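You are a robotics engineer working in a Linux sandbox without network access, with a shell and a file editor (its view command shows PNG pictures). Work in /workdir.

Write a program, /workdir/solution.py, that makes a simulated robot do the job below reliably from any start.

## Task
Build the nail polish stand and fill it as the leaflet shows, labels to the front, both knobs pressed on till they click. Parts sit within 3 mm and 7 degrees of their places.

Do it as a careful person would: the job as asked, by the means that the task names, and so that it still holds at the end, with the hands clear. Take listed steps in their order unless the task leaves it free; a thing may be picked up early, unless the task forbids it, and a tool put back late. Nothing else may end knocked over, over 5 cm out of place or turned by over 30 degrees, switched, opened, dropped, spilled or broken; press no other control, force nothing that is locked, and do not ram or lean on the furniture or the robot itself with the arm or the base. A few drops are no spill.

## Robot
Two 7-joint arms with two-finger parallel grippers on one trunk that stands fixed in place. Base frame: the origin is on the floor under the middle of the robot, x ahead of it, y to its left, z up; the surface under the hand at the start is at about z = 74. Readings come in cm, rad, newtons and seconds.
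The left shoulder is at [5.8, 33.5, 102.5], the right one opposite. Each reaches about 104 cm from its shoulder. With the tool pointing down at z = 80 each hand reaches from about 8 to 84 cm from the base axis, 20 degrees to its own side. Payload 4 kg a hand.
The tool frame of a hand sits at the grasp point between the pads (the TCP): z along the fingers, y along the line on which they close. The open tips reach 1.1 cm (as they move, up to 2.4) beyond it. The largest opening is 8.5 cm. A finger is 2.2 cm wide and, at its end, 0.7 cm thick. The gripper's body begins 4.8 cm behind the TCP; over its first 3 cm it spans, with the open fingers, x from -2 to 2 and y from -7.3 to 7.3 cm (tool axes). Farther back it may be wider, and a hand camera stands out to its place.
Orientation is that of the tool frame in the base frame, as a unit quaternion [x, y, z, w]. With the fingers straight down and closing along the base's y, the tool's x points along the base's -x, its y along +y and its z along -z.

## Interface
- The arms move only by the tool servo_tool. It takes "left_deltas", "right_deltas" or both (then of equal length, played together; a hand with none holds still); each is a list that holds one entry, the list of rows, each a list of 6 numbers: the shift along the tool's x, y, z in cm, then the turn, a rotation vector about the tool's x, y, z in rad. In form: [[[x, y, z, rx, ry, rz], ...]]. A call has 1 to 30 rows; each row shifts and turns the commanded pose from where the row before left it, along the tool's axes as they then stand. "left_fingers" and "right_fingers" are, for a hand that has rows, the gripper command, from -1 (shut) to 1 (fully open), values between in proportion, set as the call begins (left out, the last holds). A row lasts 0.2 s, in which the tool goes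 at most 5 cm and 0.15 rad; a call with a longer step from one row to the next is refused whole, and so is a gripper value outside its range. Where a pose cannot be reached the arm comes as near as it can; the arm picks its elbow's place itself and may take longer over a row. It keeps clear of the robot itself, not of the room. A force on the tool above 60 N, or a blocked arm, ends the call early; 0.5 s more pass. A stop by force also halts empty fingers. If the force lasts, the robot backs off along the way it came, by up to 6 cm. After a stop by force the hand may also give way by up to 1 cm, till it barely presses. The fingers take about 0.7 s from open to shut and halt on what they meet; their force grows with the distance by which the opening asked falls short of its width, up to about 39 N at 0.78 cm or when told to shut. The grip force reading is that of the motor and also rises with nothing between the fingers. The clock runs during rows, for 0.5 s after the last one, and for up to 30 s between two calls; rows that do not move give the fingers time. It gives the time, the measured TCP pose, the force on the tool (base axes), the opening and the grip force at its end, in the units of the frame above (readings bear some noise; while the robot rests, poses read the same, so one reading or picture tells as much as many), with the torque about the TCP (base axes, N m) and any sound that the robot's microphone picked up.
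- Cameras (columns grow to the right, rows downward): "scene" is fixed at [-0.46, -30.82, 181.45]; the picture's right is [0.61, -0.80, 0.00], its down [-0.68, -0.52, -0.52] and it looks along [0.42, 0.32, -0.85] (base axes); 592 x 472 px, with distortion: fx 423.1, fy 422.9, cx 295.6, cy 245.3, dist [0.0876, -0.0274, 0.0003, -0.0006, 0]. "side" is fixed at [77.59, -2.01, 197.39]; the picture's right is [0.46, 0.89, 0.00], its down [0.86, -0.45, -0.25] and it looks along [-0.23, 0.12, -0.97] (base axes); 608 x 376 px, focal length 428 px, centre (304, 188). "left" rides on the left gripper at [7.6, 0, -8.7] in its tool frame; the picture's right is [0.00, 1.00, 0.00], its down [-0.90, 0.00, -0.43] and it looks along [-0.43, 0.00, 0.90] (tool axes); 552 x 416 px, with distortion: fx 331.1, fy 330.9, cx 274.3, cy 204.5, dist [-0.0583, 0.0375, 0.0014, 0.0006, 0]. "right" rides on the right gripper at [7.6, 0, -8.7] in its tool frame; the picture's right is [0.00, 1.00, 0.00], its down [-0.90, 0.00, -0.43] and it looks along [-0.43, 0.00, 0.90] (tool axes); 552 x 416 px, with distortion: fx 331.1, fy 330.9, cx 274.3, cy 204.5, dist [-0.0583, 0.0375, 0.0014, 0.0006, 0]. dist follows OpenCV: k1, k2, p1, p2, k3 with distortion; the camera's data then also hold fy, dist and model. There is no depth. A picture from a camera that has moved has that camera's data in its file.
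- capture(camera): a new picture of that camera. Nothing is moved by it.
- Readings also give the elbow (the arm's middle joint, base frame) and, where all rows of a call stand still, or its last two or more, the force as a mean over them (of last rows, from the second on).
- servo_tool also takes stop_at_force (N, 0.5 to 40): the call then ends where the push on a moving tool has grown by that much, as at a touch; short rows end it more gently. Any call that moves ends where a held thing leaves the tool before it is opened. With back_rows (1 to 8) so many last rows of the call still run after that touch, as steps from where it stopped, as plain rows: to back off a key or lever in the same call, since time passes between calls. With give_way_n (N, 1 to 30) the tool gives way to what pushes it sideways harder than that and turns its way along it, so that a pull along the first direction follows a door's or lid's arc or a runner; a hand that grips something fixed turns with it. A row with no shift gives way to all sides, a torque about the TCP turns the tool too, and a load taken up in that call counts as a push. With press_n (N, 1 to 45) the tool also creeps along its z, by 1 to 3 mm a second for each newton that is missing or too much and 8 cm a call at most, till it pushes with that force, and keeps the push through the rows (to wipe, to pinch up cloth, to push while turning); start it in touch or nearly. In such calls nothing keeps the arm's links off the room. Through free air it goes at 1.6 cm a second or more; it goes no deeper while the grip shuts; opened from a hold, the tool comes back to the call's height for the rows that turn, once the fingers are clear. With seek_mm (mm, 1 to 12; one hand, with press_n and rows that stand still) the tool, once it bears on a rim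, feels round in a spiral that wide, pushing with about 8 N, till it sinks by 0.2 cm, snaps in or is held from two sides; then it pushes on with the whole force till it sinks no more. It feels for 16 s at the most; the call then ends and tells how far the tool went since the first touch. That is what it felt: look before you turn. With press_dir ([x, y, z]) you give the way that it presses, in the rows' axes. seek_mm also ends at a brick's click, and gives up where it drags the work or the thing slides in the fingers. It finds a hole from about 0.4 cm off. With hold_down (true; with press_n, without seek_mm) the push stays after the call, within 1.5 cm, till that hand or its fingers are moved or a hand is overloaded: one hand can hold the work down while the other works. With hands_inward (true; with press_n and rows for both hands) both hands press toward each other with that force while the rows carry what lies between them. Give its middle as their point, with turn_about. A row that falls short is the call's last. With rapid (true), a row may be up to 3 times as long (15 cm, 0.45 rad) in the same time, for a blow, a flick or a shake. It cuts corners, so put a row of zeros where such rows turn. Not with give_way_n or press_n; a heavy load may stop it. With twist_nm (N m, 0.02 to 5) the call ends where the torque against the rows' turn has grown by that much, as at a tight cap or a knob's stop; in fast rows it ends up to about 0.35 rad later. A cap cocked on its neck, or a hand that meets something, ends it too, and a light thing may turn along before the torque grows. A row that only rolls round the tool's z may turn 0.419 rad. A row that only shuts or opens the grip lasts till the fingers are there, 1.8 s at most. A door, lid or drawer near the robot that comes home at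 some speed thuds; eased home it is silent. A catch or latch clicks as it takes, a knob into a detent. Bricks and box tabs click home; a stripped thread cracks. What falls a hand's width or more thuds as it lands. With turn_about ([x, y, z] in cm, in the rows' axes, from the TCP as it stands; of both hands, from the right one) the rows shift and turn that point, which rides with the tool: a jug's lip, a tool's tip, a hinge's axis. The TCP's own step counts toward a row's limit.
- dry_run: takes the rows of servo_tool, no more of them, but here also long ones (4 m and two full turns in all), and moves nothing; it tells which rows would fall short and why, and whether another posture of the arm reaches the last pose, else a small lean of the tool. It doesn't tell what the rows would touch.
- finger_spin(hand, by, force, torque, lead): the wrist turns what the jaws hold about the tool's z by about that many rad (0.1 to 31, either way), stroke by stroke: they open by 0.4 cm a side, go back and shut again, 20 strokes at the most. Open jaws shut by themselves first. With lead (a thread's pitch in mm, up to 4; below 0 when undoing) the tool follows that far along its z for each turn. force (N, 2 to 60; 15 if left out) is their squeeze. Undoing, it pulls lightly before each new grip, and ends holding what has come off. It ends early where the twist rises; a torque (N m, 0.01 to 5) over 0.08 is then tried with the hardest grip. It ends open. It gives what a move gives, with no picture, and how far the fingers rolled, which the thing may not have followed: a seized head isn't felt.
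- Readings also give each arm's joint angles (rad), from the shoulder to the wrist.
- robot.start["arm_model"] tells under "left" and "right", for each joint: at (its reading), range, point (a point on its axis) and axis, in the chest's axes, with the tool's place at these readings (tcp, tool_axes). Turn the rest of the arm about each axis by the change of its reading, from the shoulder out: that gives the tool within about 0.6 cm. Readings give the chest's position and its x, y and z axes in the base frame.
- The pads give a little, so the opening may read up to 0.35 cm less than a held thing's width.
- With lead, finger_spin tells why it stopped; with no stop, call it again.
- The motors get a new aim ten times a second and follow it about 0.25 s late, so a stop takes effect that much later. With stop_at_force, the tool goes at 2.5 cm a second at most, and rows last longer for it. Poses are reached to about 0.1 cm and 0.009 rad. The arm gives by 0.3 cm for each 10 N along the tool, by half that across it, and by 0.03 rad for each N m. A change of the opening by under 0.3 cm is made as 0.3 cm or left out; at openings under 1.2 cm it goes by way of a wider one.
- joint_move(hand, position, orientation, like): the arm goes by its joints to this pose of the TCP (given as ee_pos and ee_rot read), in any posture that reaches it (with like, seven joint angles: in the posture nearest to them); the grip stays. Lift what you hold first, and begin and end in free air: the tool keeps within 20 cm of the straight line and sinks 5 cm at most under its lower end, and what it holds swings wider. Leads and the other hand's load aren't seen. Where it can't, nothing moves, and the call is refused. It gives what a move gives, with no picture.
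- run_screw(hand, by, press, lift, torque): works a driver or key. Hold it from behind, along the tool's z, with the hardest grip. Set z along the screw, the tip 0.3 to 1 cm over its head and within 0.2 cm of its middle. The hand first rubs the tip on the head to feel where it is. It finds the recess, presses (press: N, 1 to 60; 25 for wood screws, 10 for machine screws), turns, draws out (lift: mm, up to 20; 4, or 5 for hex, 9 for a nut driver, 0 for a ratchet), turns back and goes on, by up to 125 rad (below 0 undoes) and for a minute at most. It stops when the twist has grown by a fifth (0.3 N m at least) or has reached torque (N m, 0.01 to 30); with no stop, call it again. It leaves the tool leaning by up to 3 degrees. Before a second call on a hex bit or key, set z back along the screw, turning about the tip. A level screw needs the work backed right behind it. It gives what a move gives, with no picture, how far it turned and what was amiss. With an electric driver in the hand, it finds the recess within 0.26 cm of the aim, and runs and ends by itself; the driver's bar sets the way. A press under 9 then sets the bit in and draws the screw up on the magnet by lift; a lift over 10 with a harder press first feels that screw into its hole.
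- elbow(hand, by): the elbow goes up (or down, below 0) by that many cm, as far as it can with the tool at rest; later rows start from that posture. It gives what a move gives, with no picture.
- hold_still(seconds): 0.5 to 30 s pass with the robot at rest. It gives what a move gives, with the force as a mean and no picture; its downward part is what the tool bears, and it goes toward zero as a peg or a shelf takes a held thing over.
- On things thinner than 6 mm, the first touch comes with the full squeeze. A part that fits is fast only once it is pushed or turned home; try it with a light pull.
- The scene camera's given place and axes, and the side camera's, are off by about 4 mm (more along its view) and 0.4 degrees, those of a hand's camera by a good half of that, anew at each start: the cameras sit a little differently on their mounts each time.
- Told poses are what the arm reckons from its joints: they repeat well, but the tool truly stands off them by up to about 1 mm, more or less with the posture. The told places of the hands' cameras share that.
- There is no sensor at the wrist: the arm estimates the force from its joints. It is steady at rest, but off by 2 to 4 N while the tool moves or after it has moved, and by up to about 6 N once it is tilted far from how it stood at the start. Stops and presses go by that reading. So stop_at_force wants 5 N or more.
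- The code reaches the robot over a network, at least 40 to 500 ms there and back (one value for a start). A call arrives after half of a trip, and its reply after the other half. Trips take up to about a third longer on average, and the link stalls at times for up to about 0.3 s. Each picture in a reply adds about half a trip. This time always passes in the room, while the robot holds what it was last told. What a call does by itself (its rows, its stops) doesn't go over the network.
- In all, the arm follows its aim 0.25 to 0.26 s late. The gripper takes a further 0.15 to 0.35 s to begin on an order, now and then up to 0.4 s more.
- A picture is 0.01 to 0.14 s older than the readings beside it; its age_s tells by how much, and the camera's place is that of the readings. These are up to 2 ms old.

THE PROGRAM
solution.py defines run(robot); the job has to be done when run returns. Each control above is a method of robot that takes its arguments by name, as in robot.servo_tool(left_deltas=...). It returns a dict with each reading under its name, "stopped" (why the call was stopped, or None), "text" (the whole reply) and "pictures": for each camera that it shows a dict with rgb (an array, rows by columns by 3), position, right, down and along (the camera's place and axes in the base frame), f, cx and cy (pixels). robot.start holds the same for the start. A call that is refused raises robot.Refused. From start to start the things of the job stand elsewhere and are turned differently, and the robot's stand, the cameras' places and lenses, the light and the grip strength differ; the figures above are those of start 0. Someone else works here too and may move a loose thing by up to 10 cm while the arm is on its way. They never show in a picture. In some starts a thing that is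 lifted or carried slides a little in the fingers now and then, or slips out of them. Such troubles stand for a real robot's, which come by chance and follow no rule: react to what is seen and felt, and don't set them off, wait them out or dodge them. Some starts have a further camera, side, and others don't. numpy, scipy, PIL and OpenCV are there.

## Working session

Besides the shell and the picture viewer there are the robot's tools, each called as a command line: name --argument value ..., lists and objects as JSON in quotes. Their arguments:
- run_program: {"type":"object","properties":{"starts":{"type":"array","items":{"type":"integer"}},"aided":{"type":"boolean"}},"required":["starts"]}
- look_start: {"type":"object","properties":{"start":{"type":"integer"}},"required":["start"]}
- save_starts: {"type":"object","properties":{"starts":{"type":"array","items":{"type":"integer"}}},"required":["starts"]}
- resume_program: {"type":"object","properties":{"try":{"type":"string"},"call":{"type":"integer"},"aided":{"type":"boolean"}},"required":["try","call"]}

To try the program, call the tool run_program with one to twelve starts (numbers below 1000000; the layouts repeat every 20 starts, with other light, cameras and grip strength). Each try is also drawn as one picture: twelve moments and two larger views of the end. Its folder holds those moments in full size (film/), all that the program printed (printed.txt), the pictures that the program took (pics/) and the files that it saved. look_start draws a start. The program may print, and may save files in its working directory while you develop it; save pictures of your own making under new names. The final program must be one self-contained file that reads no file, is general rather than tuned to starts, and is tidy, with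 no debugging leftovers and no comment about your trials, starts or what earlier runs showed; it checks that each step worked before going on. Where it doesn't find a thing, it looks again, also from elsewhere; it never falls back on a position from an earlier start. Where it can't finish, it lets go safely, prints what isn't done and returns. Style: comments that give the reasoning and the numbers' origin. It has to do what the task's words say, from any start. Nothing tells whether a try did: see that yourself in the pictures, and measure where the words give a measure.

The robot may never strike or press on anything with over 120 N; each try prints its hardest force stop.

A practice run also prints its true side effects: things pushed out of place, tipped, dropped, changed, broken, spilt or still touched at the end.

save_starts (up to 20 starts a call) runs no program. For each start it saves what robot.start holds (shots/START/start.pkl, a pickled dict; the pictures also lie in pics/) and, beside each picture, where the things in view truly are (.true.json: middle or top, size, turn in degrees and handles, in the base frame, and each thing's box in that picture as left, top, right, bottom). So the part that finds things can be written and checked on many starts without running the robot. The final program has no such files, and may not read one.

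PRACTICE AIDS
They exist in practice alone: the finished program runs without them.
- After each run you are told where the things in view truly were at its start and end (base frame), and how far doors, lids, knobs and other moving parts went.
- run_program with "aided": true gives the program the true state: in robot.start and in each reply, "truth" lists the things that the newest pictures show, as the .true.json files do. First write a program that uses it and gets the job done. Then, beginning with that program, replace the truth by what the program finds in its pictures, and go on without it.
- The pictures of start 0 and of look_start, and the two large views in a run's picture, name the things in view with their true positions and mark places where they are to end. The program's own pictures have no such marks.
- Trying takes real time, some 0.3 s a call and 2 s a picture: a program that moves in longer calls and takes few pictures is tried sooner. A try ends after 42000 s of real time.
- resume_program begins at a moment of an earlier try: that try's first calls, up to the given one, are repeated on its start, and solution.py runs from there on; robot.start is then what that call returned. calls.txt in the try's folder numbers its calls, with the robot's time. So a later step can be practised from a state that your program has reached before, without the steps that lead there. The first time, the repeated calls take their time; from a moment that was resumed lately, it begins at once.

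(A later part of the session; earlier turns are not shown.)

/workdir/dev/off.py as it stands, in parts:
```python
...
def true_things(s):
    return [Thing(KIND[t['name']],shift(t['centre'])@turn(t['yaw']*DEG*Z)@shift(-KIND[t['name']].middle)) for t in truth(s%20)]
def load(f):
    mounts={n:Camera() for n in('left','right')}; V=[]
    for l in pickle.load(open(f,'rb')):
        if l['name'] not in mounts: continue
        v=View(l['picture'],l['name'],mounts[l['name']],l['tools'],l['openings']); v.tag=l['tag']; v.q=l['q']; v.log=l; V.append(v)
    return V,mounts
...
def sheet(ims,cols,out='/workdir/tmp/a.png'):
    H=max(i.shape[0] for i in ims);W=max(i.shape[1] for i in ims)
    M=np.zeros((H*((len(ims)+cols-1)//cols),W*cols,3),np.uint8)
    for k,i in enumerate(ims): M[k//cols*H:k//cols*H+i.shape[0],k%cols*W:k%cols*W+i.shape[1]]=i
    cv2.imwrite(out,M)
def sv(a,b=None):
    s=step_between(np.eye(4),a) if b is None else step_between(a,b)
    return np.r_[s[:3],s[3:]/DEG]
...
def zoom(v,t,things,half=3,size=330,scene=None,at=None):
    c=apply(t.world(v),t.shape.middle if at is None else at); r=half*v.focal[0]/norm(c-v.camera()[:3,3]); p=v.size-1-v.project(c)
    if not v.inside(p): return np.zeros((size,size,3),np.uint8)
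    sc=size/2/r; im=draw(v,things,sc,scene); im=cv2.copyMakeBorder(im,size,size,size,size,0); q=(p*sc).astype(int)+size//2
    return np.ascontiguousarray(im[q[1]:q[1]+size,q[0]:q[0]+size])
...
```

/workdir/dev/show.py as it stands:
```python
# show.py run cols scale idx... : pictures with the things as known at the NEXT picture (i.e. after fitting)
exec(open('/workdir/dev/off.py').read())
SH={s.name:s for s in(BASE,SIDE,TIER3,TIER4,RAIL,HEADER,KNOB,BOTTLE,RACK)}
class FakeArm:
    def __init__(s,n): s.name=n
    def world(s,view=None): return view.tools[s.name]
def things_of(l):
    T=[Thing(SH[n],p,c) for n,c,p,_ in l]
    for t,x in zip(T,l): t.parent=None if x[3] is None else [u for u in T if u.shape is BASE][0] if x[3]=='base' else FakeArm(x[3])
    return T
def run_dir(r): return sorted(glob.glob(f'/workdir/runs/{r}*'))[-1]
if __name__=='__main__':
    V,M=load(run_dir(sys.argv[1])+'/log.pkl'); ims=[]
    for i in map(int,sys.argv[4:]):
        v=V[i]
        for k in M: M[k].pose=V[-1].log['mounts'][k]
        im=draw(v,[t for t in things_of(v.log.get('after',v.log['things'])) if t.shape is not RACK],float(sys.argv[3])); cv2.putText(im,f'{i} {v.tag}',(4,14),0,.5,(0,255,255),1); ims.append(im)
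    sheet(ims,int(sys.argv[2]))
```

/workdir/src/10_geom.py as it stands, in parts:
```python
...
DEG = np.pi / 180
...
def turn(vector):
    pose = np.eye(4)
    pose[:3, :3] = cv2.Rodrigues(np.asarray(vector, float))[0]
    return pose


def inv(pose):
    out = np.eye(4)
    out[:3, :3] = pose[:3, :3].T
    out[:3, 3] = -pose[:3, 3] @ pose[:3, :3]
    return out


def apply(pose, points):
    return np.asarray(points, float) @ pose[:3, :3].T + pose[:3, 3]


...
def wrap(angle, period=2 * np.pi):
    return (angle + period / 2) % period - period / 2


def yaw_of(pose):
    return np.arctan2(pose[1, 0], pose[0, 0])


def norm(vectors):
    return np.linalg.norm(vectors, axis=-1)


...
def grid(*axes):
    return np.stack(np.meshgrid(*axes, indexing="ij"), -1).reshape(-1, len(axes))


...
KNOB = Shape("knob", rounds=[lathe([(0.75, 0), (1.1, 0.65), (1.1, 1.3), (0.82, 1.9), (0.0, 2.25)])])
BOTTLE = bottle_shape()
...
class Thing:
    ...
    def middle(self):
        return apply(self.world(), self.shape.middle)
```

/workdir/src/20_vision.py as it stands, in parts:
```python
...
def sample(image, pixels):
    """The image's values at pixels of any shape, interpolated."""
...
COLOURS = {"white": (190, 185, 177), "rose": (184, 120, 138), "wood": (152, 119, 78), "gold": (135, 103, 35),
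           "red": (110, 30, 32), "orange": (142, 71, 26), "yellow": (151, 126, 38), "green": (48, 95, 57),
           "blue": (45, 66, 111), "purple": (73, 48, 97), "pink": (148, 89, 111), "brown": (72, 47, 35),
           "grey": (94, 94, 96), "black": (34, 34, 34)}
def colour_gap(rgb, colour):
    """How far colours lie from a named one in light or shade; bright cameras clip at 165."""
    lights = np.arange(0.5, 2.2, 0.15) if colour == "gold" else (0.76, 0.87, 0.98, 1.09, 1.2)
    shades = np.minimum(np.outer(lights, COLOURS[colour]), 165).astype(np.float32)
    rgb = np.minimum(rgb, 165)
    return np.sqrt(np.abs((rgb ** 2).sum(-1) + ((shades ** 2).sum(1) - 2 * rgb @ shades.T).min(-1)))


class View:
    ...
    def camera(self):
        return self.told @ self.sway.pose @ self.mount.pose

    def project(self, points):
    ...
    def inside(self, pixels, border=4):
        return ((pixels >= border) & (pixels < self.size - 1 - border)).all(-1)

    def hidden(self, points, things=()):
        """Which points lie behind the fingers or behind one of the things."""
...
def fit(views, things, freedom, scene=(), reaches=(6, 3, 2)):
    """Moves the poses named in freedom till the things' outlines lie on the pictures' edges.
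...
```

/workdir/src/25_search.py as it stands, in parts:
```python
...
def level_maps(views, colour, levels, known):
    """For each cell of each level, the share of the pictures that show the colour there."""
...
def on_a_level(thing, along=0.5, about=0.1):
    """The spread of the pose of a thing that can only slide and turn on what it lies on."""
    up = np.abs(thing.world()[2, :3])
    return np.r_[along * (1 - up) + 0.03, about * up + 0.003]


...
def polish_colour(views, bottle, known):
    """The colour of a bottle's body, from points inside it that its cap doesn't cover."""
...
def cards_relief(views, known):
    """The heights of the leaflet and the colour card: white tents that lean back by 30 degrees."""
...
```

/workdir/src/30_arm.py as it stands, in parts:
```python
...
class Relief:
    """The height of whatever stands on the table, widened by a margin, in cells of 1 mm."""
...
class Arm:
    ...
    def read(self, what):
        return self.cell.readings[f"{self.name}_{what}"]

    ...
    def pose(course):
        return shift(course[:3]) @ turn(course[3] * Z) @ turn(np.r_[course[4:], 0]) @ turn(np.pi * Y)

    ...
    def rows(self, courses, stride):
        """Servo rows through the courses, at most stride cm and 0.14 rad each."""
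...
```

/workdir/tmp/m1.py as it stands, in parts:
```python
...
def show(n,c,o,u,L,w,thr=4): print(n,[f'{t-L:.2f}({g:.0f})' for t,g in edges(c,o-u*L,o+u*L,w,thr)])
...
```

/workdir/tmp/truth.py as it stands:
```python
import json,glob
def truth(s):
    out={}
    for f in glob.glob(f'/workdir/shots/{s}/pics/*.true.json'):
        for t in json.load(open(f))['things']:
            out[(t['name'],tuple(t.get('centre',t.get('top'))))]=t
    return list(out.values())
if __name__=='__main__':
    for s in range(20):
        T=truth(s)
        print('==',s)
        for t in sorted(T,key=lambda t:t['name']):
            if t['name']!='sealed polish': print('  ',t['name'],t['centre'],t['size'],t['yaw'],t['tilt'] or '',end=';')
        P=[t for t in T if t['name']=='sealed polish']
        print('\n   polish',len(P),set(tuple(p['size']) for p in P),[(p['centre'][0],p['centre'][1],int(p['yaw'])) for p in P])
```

View /workdir/tmp/a.png

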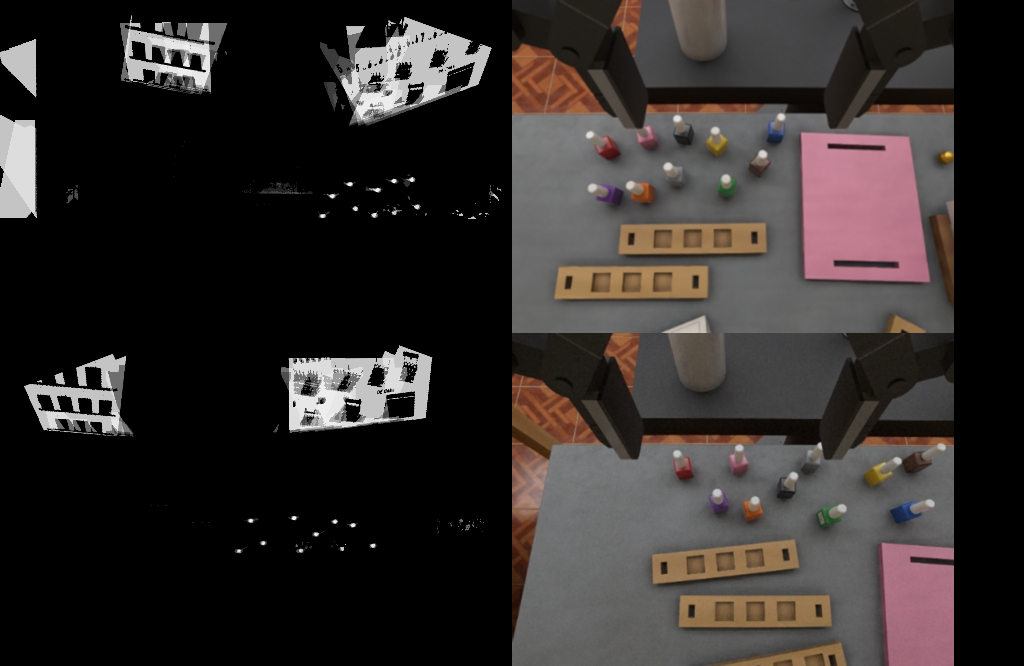

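```bash
cd /workdir && cat > tmp/t.py <<'E'
exec(open('/workdir/dev/show.py').read().split("if __name__")[0])
ims=[]
for d in sorted(glob.glob('runs/01[2-3]*')):
    V,M=load(d+'/log.pkl'); T=things_of(V[-1].log['things']); K=[t for t in T if t.shape not in(BOTTLE,KNOB)]
    for k in M: M[k].pose=V[-1].log['mounts'][k]
    V=V[:14]; c=cards_relief(V,K); h=Relief(c,T,0).heights[::3,::3]
    m=level_maps(V,'white',[74.5],K)[0]
    im=np.dstack([m*255,np.clip((h-74)*6+80*(h>74),0,255),m*0]).astype(np.uint8)[::-1,::-1]; ims.append(cv2.resize(im,None,fx=.8,fy=.8,interpolation=cv2.INTER_AREA)); ims[-1][0]=255; ims[-1][:,0]=255
sheet(ims,3)
E
python3 tmp/t.py
```

```text
(no output)
```

View /workdir/tmp/a.png

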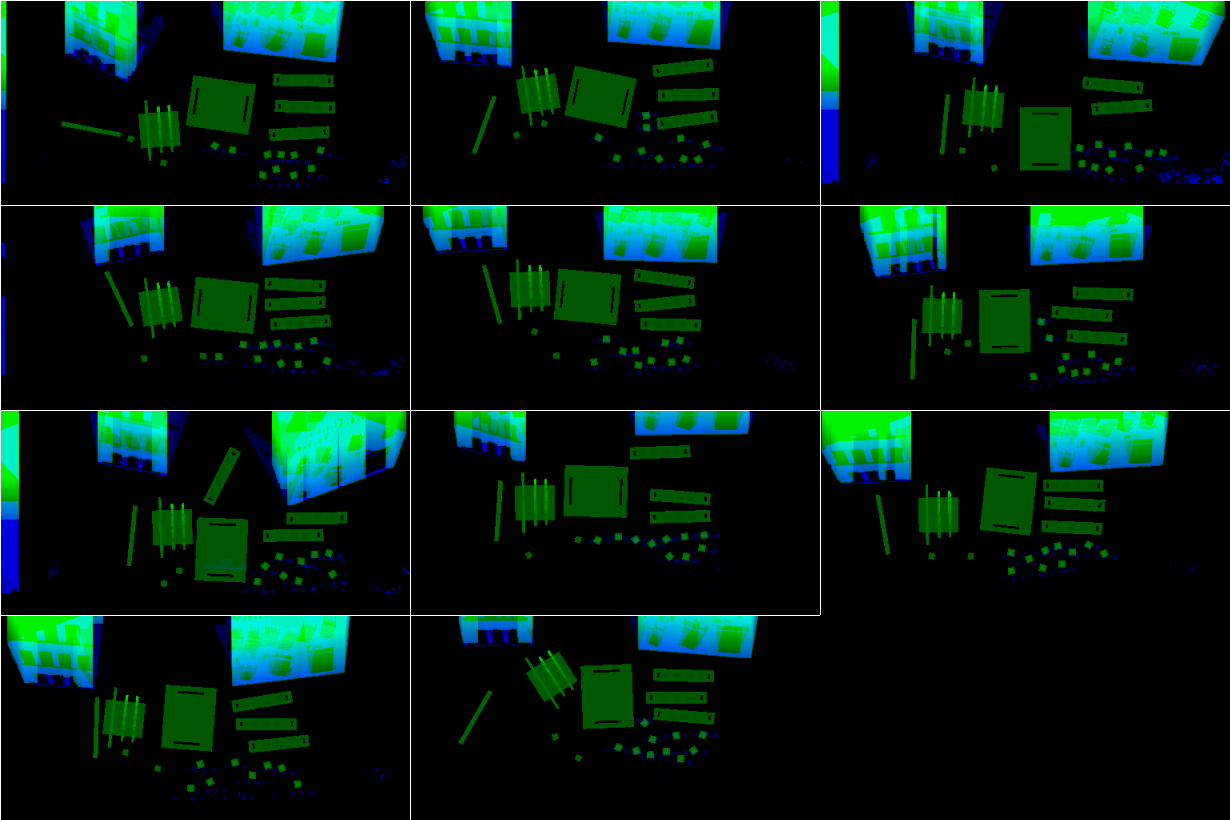

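```bash
cd /workdir && cat > tmp/lab.py <<'E'
exec(open('/workdir/dev/show.py').read().split("if __name__")[0])
D=[]
G=grid(np.linspace(3.6,0,25),np.linspace(-1.35,1.35,19)); G=np.c_[G[:,1],np.full(len(G),-1.3),G[:,0]]
for d in sorted(glob.glob('runs/01[2-3]*')):
    s=int(d.split('start')[1])
    V,M=load(d+'/log.pkl'); T=things_of(V[-1].log['things']); TT=[t for t in true_things(s) if t.shape is BOTTLE]
    for k in M: M[k].pose=V[-1].log['mounts'][k]
    for b in [t for t in T if t.shape is BOTTLE]:
        fit(V[7:],[b],{b:on_a_level(b)},T,(3,2))
        tt=[t for t in TT if norm(t.middle()-b.middle())<1]
        col=min(COLOURS.keys()-{'white','rose','wood','gold'},key=lambda n:colour_gap(polish_colour(V[7:14],b,T),n))
        for k in range(4):
            P=b.pose@turn(k*90*DEG*Z); lab=None if not tt else abs(wrap(yaw_of(P)-yaw_of(tt[0].pose)))<.7
            for i,v in enumerate(V):
                eye=apply(inv(P),v.camera()[:3,3])-(0,-1.3,1.9); c=-eye[1]/norm(eye)
                if c<.15: continue
                W=apply(P,G); px=v.project(W); ok=v.inside(px)&~v.hidden(W,[t for t in T if t is not b])
                if ok.mean()>.7: D.append(dict(s=s,col=col,k=k,lab=lab,i=i,cos=c,dist=norm(eye),patch=sample(v.rgb,px).reshape(25,19,3),ok=ok.reshape(25,19),yaw=yaw_of(P)))
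pickle.dump(D,open('tmp/lab.pkl','wb')); print(len(D))
E
python3 tmp/lab.py; cat > tmp/t.py <<'E'
import pickle,numpy as np,cv2
D=pickle.load(open('tmp/lab.pkl','rb')); rows=[]; rng=np.random.default_rng(0)
for col in 'red yellow pink brown grey black'.split():
    for lab in ((True,False) if col not in('grey','black') else (None,None)):
        E=[d for d in D if d['col']==col and d['lab']==lab and d['i']>=14 and d['dist']<35]; E=[E[i] for i in rng.permutation(len(E))[:22]]; E.sort(key=lambda d:d['cos'])
        r=np.zeros((88,22*59,3),np.uint8)
        for j,d in enumerate(E):
            r[:75,j*59:j*59+57]=cv2.resize(np.clip(d['patch'][...,::-1]*1.4,0,255).astype(np.uint8),None,fx=3,fy=3); cv2.putText(r,f"{d['cos']:.2f}",(j*59+5,86),0,.4,(255,255,255),1)
        rows.append(r)
cv2.imwrite('tmp/a.png',np.vstack(rows))
E
python3 tmp/t.py
```

```text
1573
```

View /workdir/tmp/a.png

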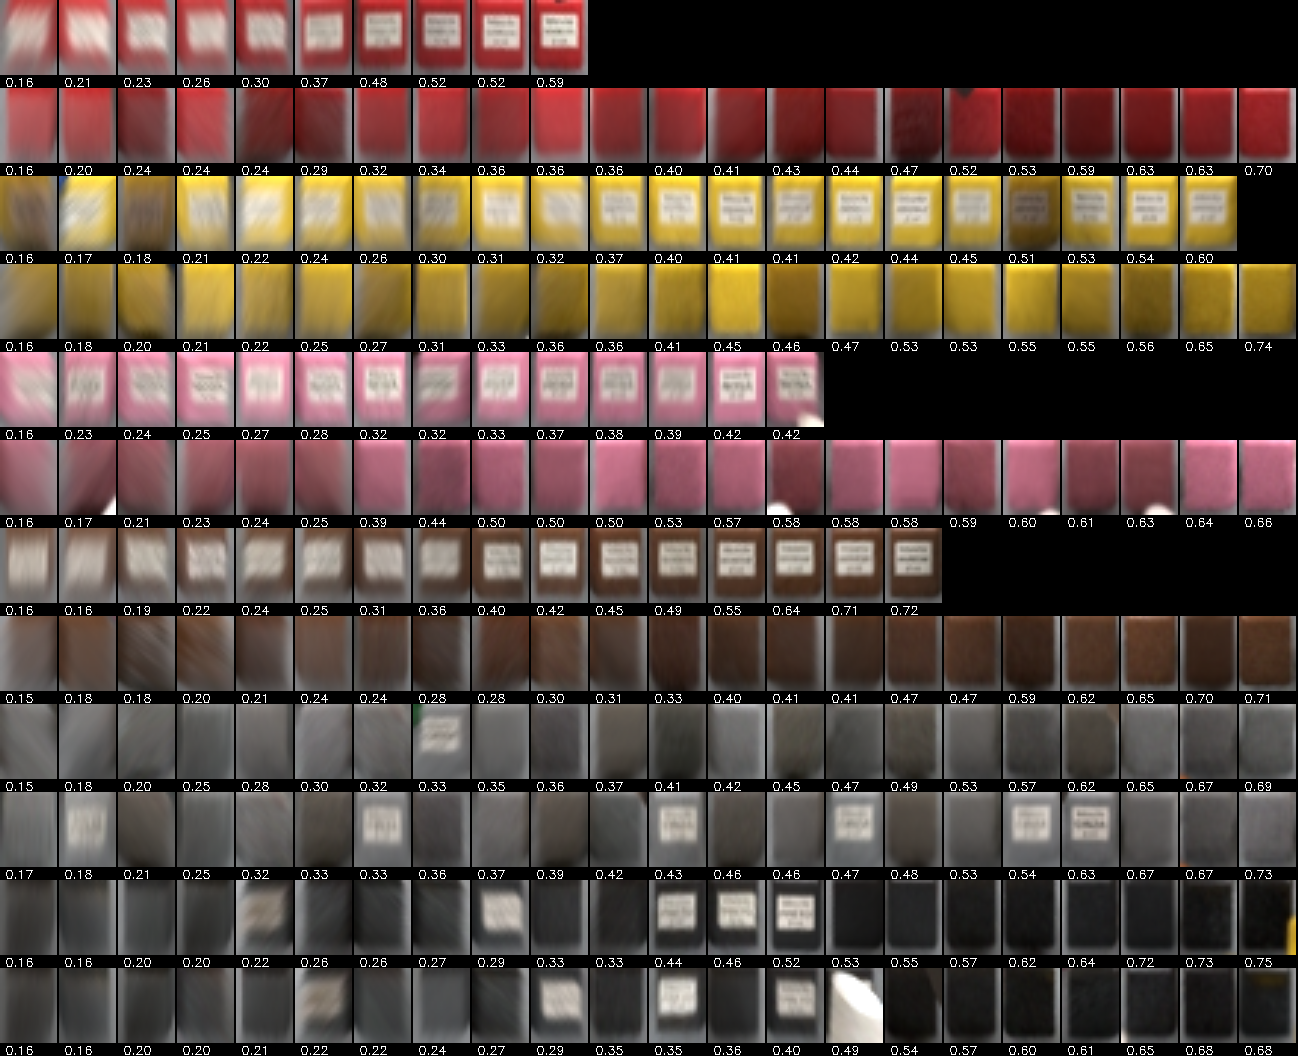

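```bash
cd /workdir && cat > tmp/t.py <<'E'
exec(open('/workdir/dev/off.py').read())
D=pickle.load(open('tmp/lab.pkl','rb'))
def feat(d):
    p=d['patch'][:,5:14,np.argmin(COLOURS[d['col']])]; z=np.linspace(3.6,0,25)
    if not d['ok'][2:21,5:14].all(): return np.nan
    f=lambda a,b:p[(z>a)&(z<b)].mean()
    return np.log(f(1.45,2.6)/max(f(.55,.8),f(3.1,3.35))),np.log(f(1.45,2.6)/np.mean([f(.55,.8),f(3.1,3.35)]))
for d in D: d['f']=feat(d)
D=[d for d in D if d['f'] is not np.nan]
for s in {d['s'] for d in D}:
    for c in('grey','black'):
        E=[d for d in D if d['s']==s and d['col']==c and d['lab'] is None]
        if not E: continue
        sc=[sum(d['f'][1]-.15 for d in E if d['k']==k) for k in range(4)]
        for d in E: d['lab']=d['k']==np.argmax(sc)
np.set_printoptions(precision=2)
for lo,hi in((0,2),(2,3),(3,4.5),(4.5,20)):
    print('px per cm',lo,hi)
    for cs in(('grey',),('pink',),('yellow','orange'),('red','green','blue','purple','brown','black')):
        o=[]
        for j in(0,1):
          for lab in(False,True):
            f=[d['f'][j] for d in D if d['col'] in cs and d['lab']==lab and lo<=331/d['dist']*d['cos']<hi]; o+=[len(f),np.percentile(f,(50,97,100) if not lab else(0,5,50)) if f else '']
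          o.append('|')
        print('  ',cs[0],*o)
E
python3 tmp/t.py
```

```text
px per cm 0 2
   grey 40 [-0.12 -0.06 -0.03] 2 [ 0.20  0.20  0.21] | 40 [ 0.01  0.06  0.08] 2 [ 0.30  0.30  0.30] |
   pink 28 [-0.11 -0.04 -0.03] 1 [ 0.15  0.15  0.15] | 28 [ 0.01  0.06  0.08] 1 [ 0.18  0.18  0.18] |
   yellow 66 [-0.05  0.13  0.17] 7 [ 0.09  0.10  0.19] | 66 [ 0.06  0.20  0.21] 7 [ 0.13  0.17  0.30] |
   red 199 [-0.04  0.10  0.22] 16 [ 0.16  0.25  0.37] | 199 [ 0.03  0.15  0.24] 16 [ 0.24  0.29  0.42] |
px per cm 2 3
   grey 29 [-0.17 -0.07 -0.05] 2 [ 0.12  0.12  0.13] | 29 [-0.01  0.04  0.06] 2 [ 0.19  0.19  0.22] |
   pink 25 [-0.14 -0.06 -0.05] 1 [ 0.19  0.19  0.19] | 25 [-0.01  0.04  0.06] 1 [ 0.25  0.25  0.25] |
   yellow 65 [-0.07  0.14  0.23] 13 [ 0.20  0.28  0.43] | 65 [ 0.02  0.18  0.28] 13 [ 0.24  0.32  0.52] |
   red 221 [-0.06  0.08  0.11] 29 [ 0.32  0.36  0.53] | 221 [ 0.01  0.14  0.16] 29 [ 0.38  0.46  0.59] |
px per cm 3 4.5
   grey 33 [-0.16 -0.08 -0.08] 1 [ 0.25  0.25  0.25] | 33 [-0.01  0.04  0.04] 1 [ 0.35  0.35  0.35] |
   pink 17 [-0.15 -0.08 -0.07] 5 [ 0.19  0.20  0.24] | 17 [-0.01  0.07  0.08] 5 [ 0.27  0.27  0.31] |
   yellow 51 [-0.05  0.08  0.09] 9 [ 0.48  0.52  0.76] | 51 [ 0.02  0.20  0.24] 9 [ 0.57  0.59  0.80] |
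   red 180 [-0.07  0.09  0.22] 21 [ 0.49  0.59  0.73] | 180 [ 0.03  0.15  0.24] 21 [ 0.60  0.67  0.90] |
px per cm 4.5 20
   grey 33 [-0.15 -0.09 -0.09] 9 [ 0.26  0.28  0.33] | 33 [ 0.02  0.06  0.08] 9 [ 0.39  0.41  0.44] |
   pink 31 [-0.11 -0.07 -0.07] 5 [ 0.26  0.27  0.29] | 31 [ 0.02  0.05  0.07] 5 [ 0.33  0.34  0.36] |
   yellow 89 [ 0.02  0.16  0.24] 21 [ 0.97  0.97  1.22] | 89 [ 0.11  0.29  0.38] 21 [ 1.00  1.05  1.29] |
   red 163 [-0.07  0.06  0.11] 55 [ 0.24  0.73  1.13] | 163 [ 0.05  0.16  0.21] 55 [ 0.34  0.90  1.24] |
```

```bash
cd /workdir && cat > tmp/t.py <<'E'
exec(open('/workdir/dev/show.py').read().split("if __name__")[0])
V,M=load(run_dir('011')+'/log.pkl'); ims=[]
for k in M: M[k].pose=V[-1].log['mounts'][k]
A=[t for t in things_of(V[46].log['things']) if isinstance(t.parent,FakeArm)][0].pose
print(sv(A))
for i in range(46,58):
    v=V[i]; T=things_of(v.log['things']); b=[t for t in T if isinstance(t.parent,FakeArm)][0]; o=[]
    for fr in([.5,.5,.5,.1,.1,.15],[.1,.1,.04,.005,.005,.15]):
        best=[]
        for a in(0,6,-6):
            b.pose=A@turn(a*DEG*Z); sh=fit([v],[b],{b:fr},T,(5,3,2))[0]; best.append((sh,b.pose))
        sh,b.pose=max(best,key=lambda t:t[0]); o+=[np.round([x[0] for x in best],2),sv(A,b.pose)]
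    print(i,*o)
    if i in(46,47,57): ims.append(zoom(v,b,[b],3.2,500))
sheet(ims,3)
E
python3 tmp/t.py
```

```text
[  -0.057   -0.152    7.007 -127.101  126.992    0.156]
46 [ 0.970  0.970  0.970] [-0.063 -0.145 -0.021 -1.621 -0.623  7.020] [ 0.920  0.970  0.870] [-0.090 -0.147  0.040 -0.998 -0.243  7.944]
47 [ 0.880  0.810  0.900] [-0.122 -0.258  0.056 -2.798 -0.147  5.893] [ 0.600  0.560  0.570] [-0.096 -0.045  0.051 -0.218  0.004  3.235]
48 [ 0.860  0.890  0.880] [-0.125 -0.276 -0.080 -4.269  0.090  7.186] [ 0.560  0.560  0.560] [-0.005  0.009 -0.001 -0.164 -0.286 -0.066]
49 [ 0.950  0.940  0.930] [-0.146 -0.276  0.042 -2.885  0.068  6.529] [ 0.710  0.690  0.670] [-0.096 -0.045  0.032 -0.168  0.093  3.769]
50 [ 0.880  0.860  0.900] [-0.044 -0.216 -0.048 -2.959 -0.957  4.310] [ 0.570  0.590  0.540] [-0.135 -0.022 -0.017 -0.005 -0.244  8.191]
51 [ 0.950  0.910  0.950] [-0.126 -0.260  0.029 -3.112 -0.151  6.630] [ 0.660  0.600  0.670] [-0.085 -0.037  0.044 -0.211  0.107  3.072]
52 [ 0.890  0.850  0.910] [-0.127 -0.341 -0.046 -4.122  0.013  6.431] [ 0.580  0.560  0.590] [-0.070 -0.039  0.004 -0.068 -0.167  4.990]
53 [ 0.950  0.960  0.930] [-0.157 -0.216  0.163 -1.490  0.044  7.713] [ 0.610  0.520  0.590] [-0.102 -0.044  0.045 -0.233  0.080  4.417]
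54 [ 0.860  0.870  0.950] [-0.063 -0.216 -0.034 -3.047 -0.627  7.390] [ 0.540  0.560  0.570] [-0.072 -0.018  0.012 -0.130 -0.184  5.918]
55 [ 0.880  0.810  0.920] [-0.106 -0.293  0.028 -3.431 -0.178  6.510] [ 0.600  0.570  0.590] [-0.072 -0.037  0.038 -0.186  0.103  4.114]
56 [ 0.910  0.820  0.850] [-0.067 -0.333 -0.115 -4.857 -0.239  7.427] [ 0.560  0.560  0.550] [-0.080 -0.019 -0.013  0.004 -0.268  8.689]
57 [ 0.950  0.930  0.930] [-0.125 -0.309  0.004 -3.545  0.086  7.208] [ 0.570  0.530  0.530] [-0.081 -0.047  0.029 -0.160  0.120  4.239]
```

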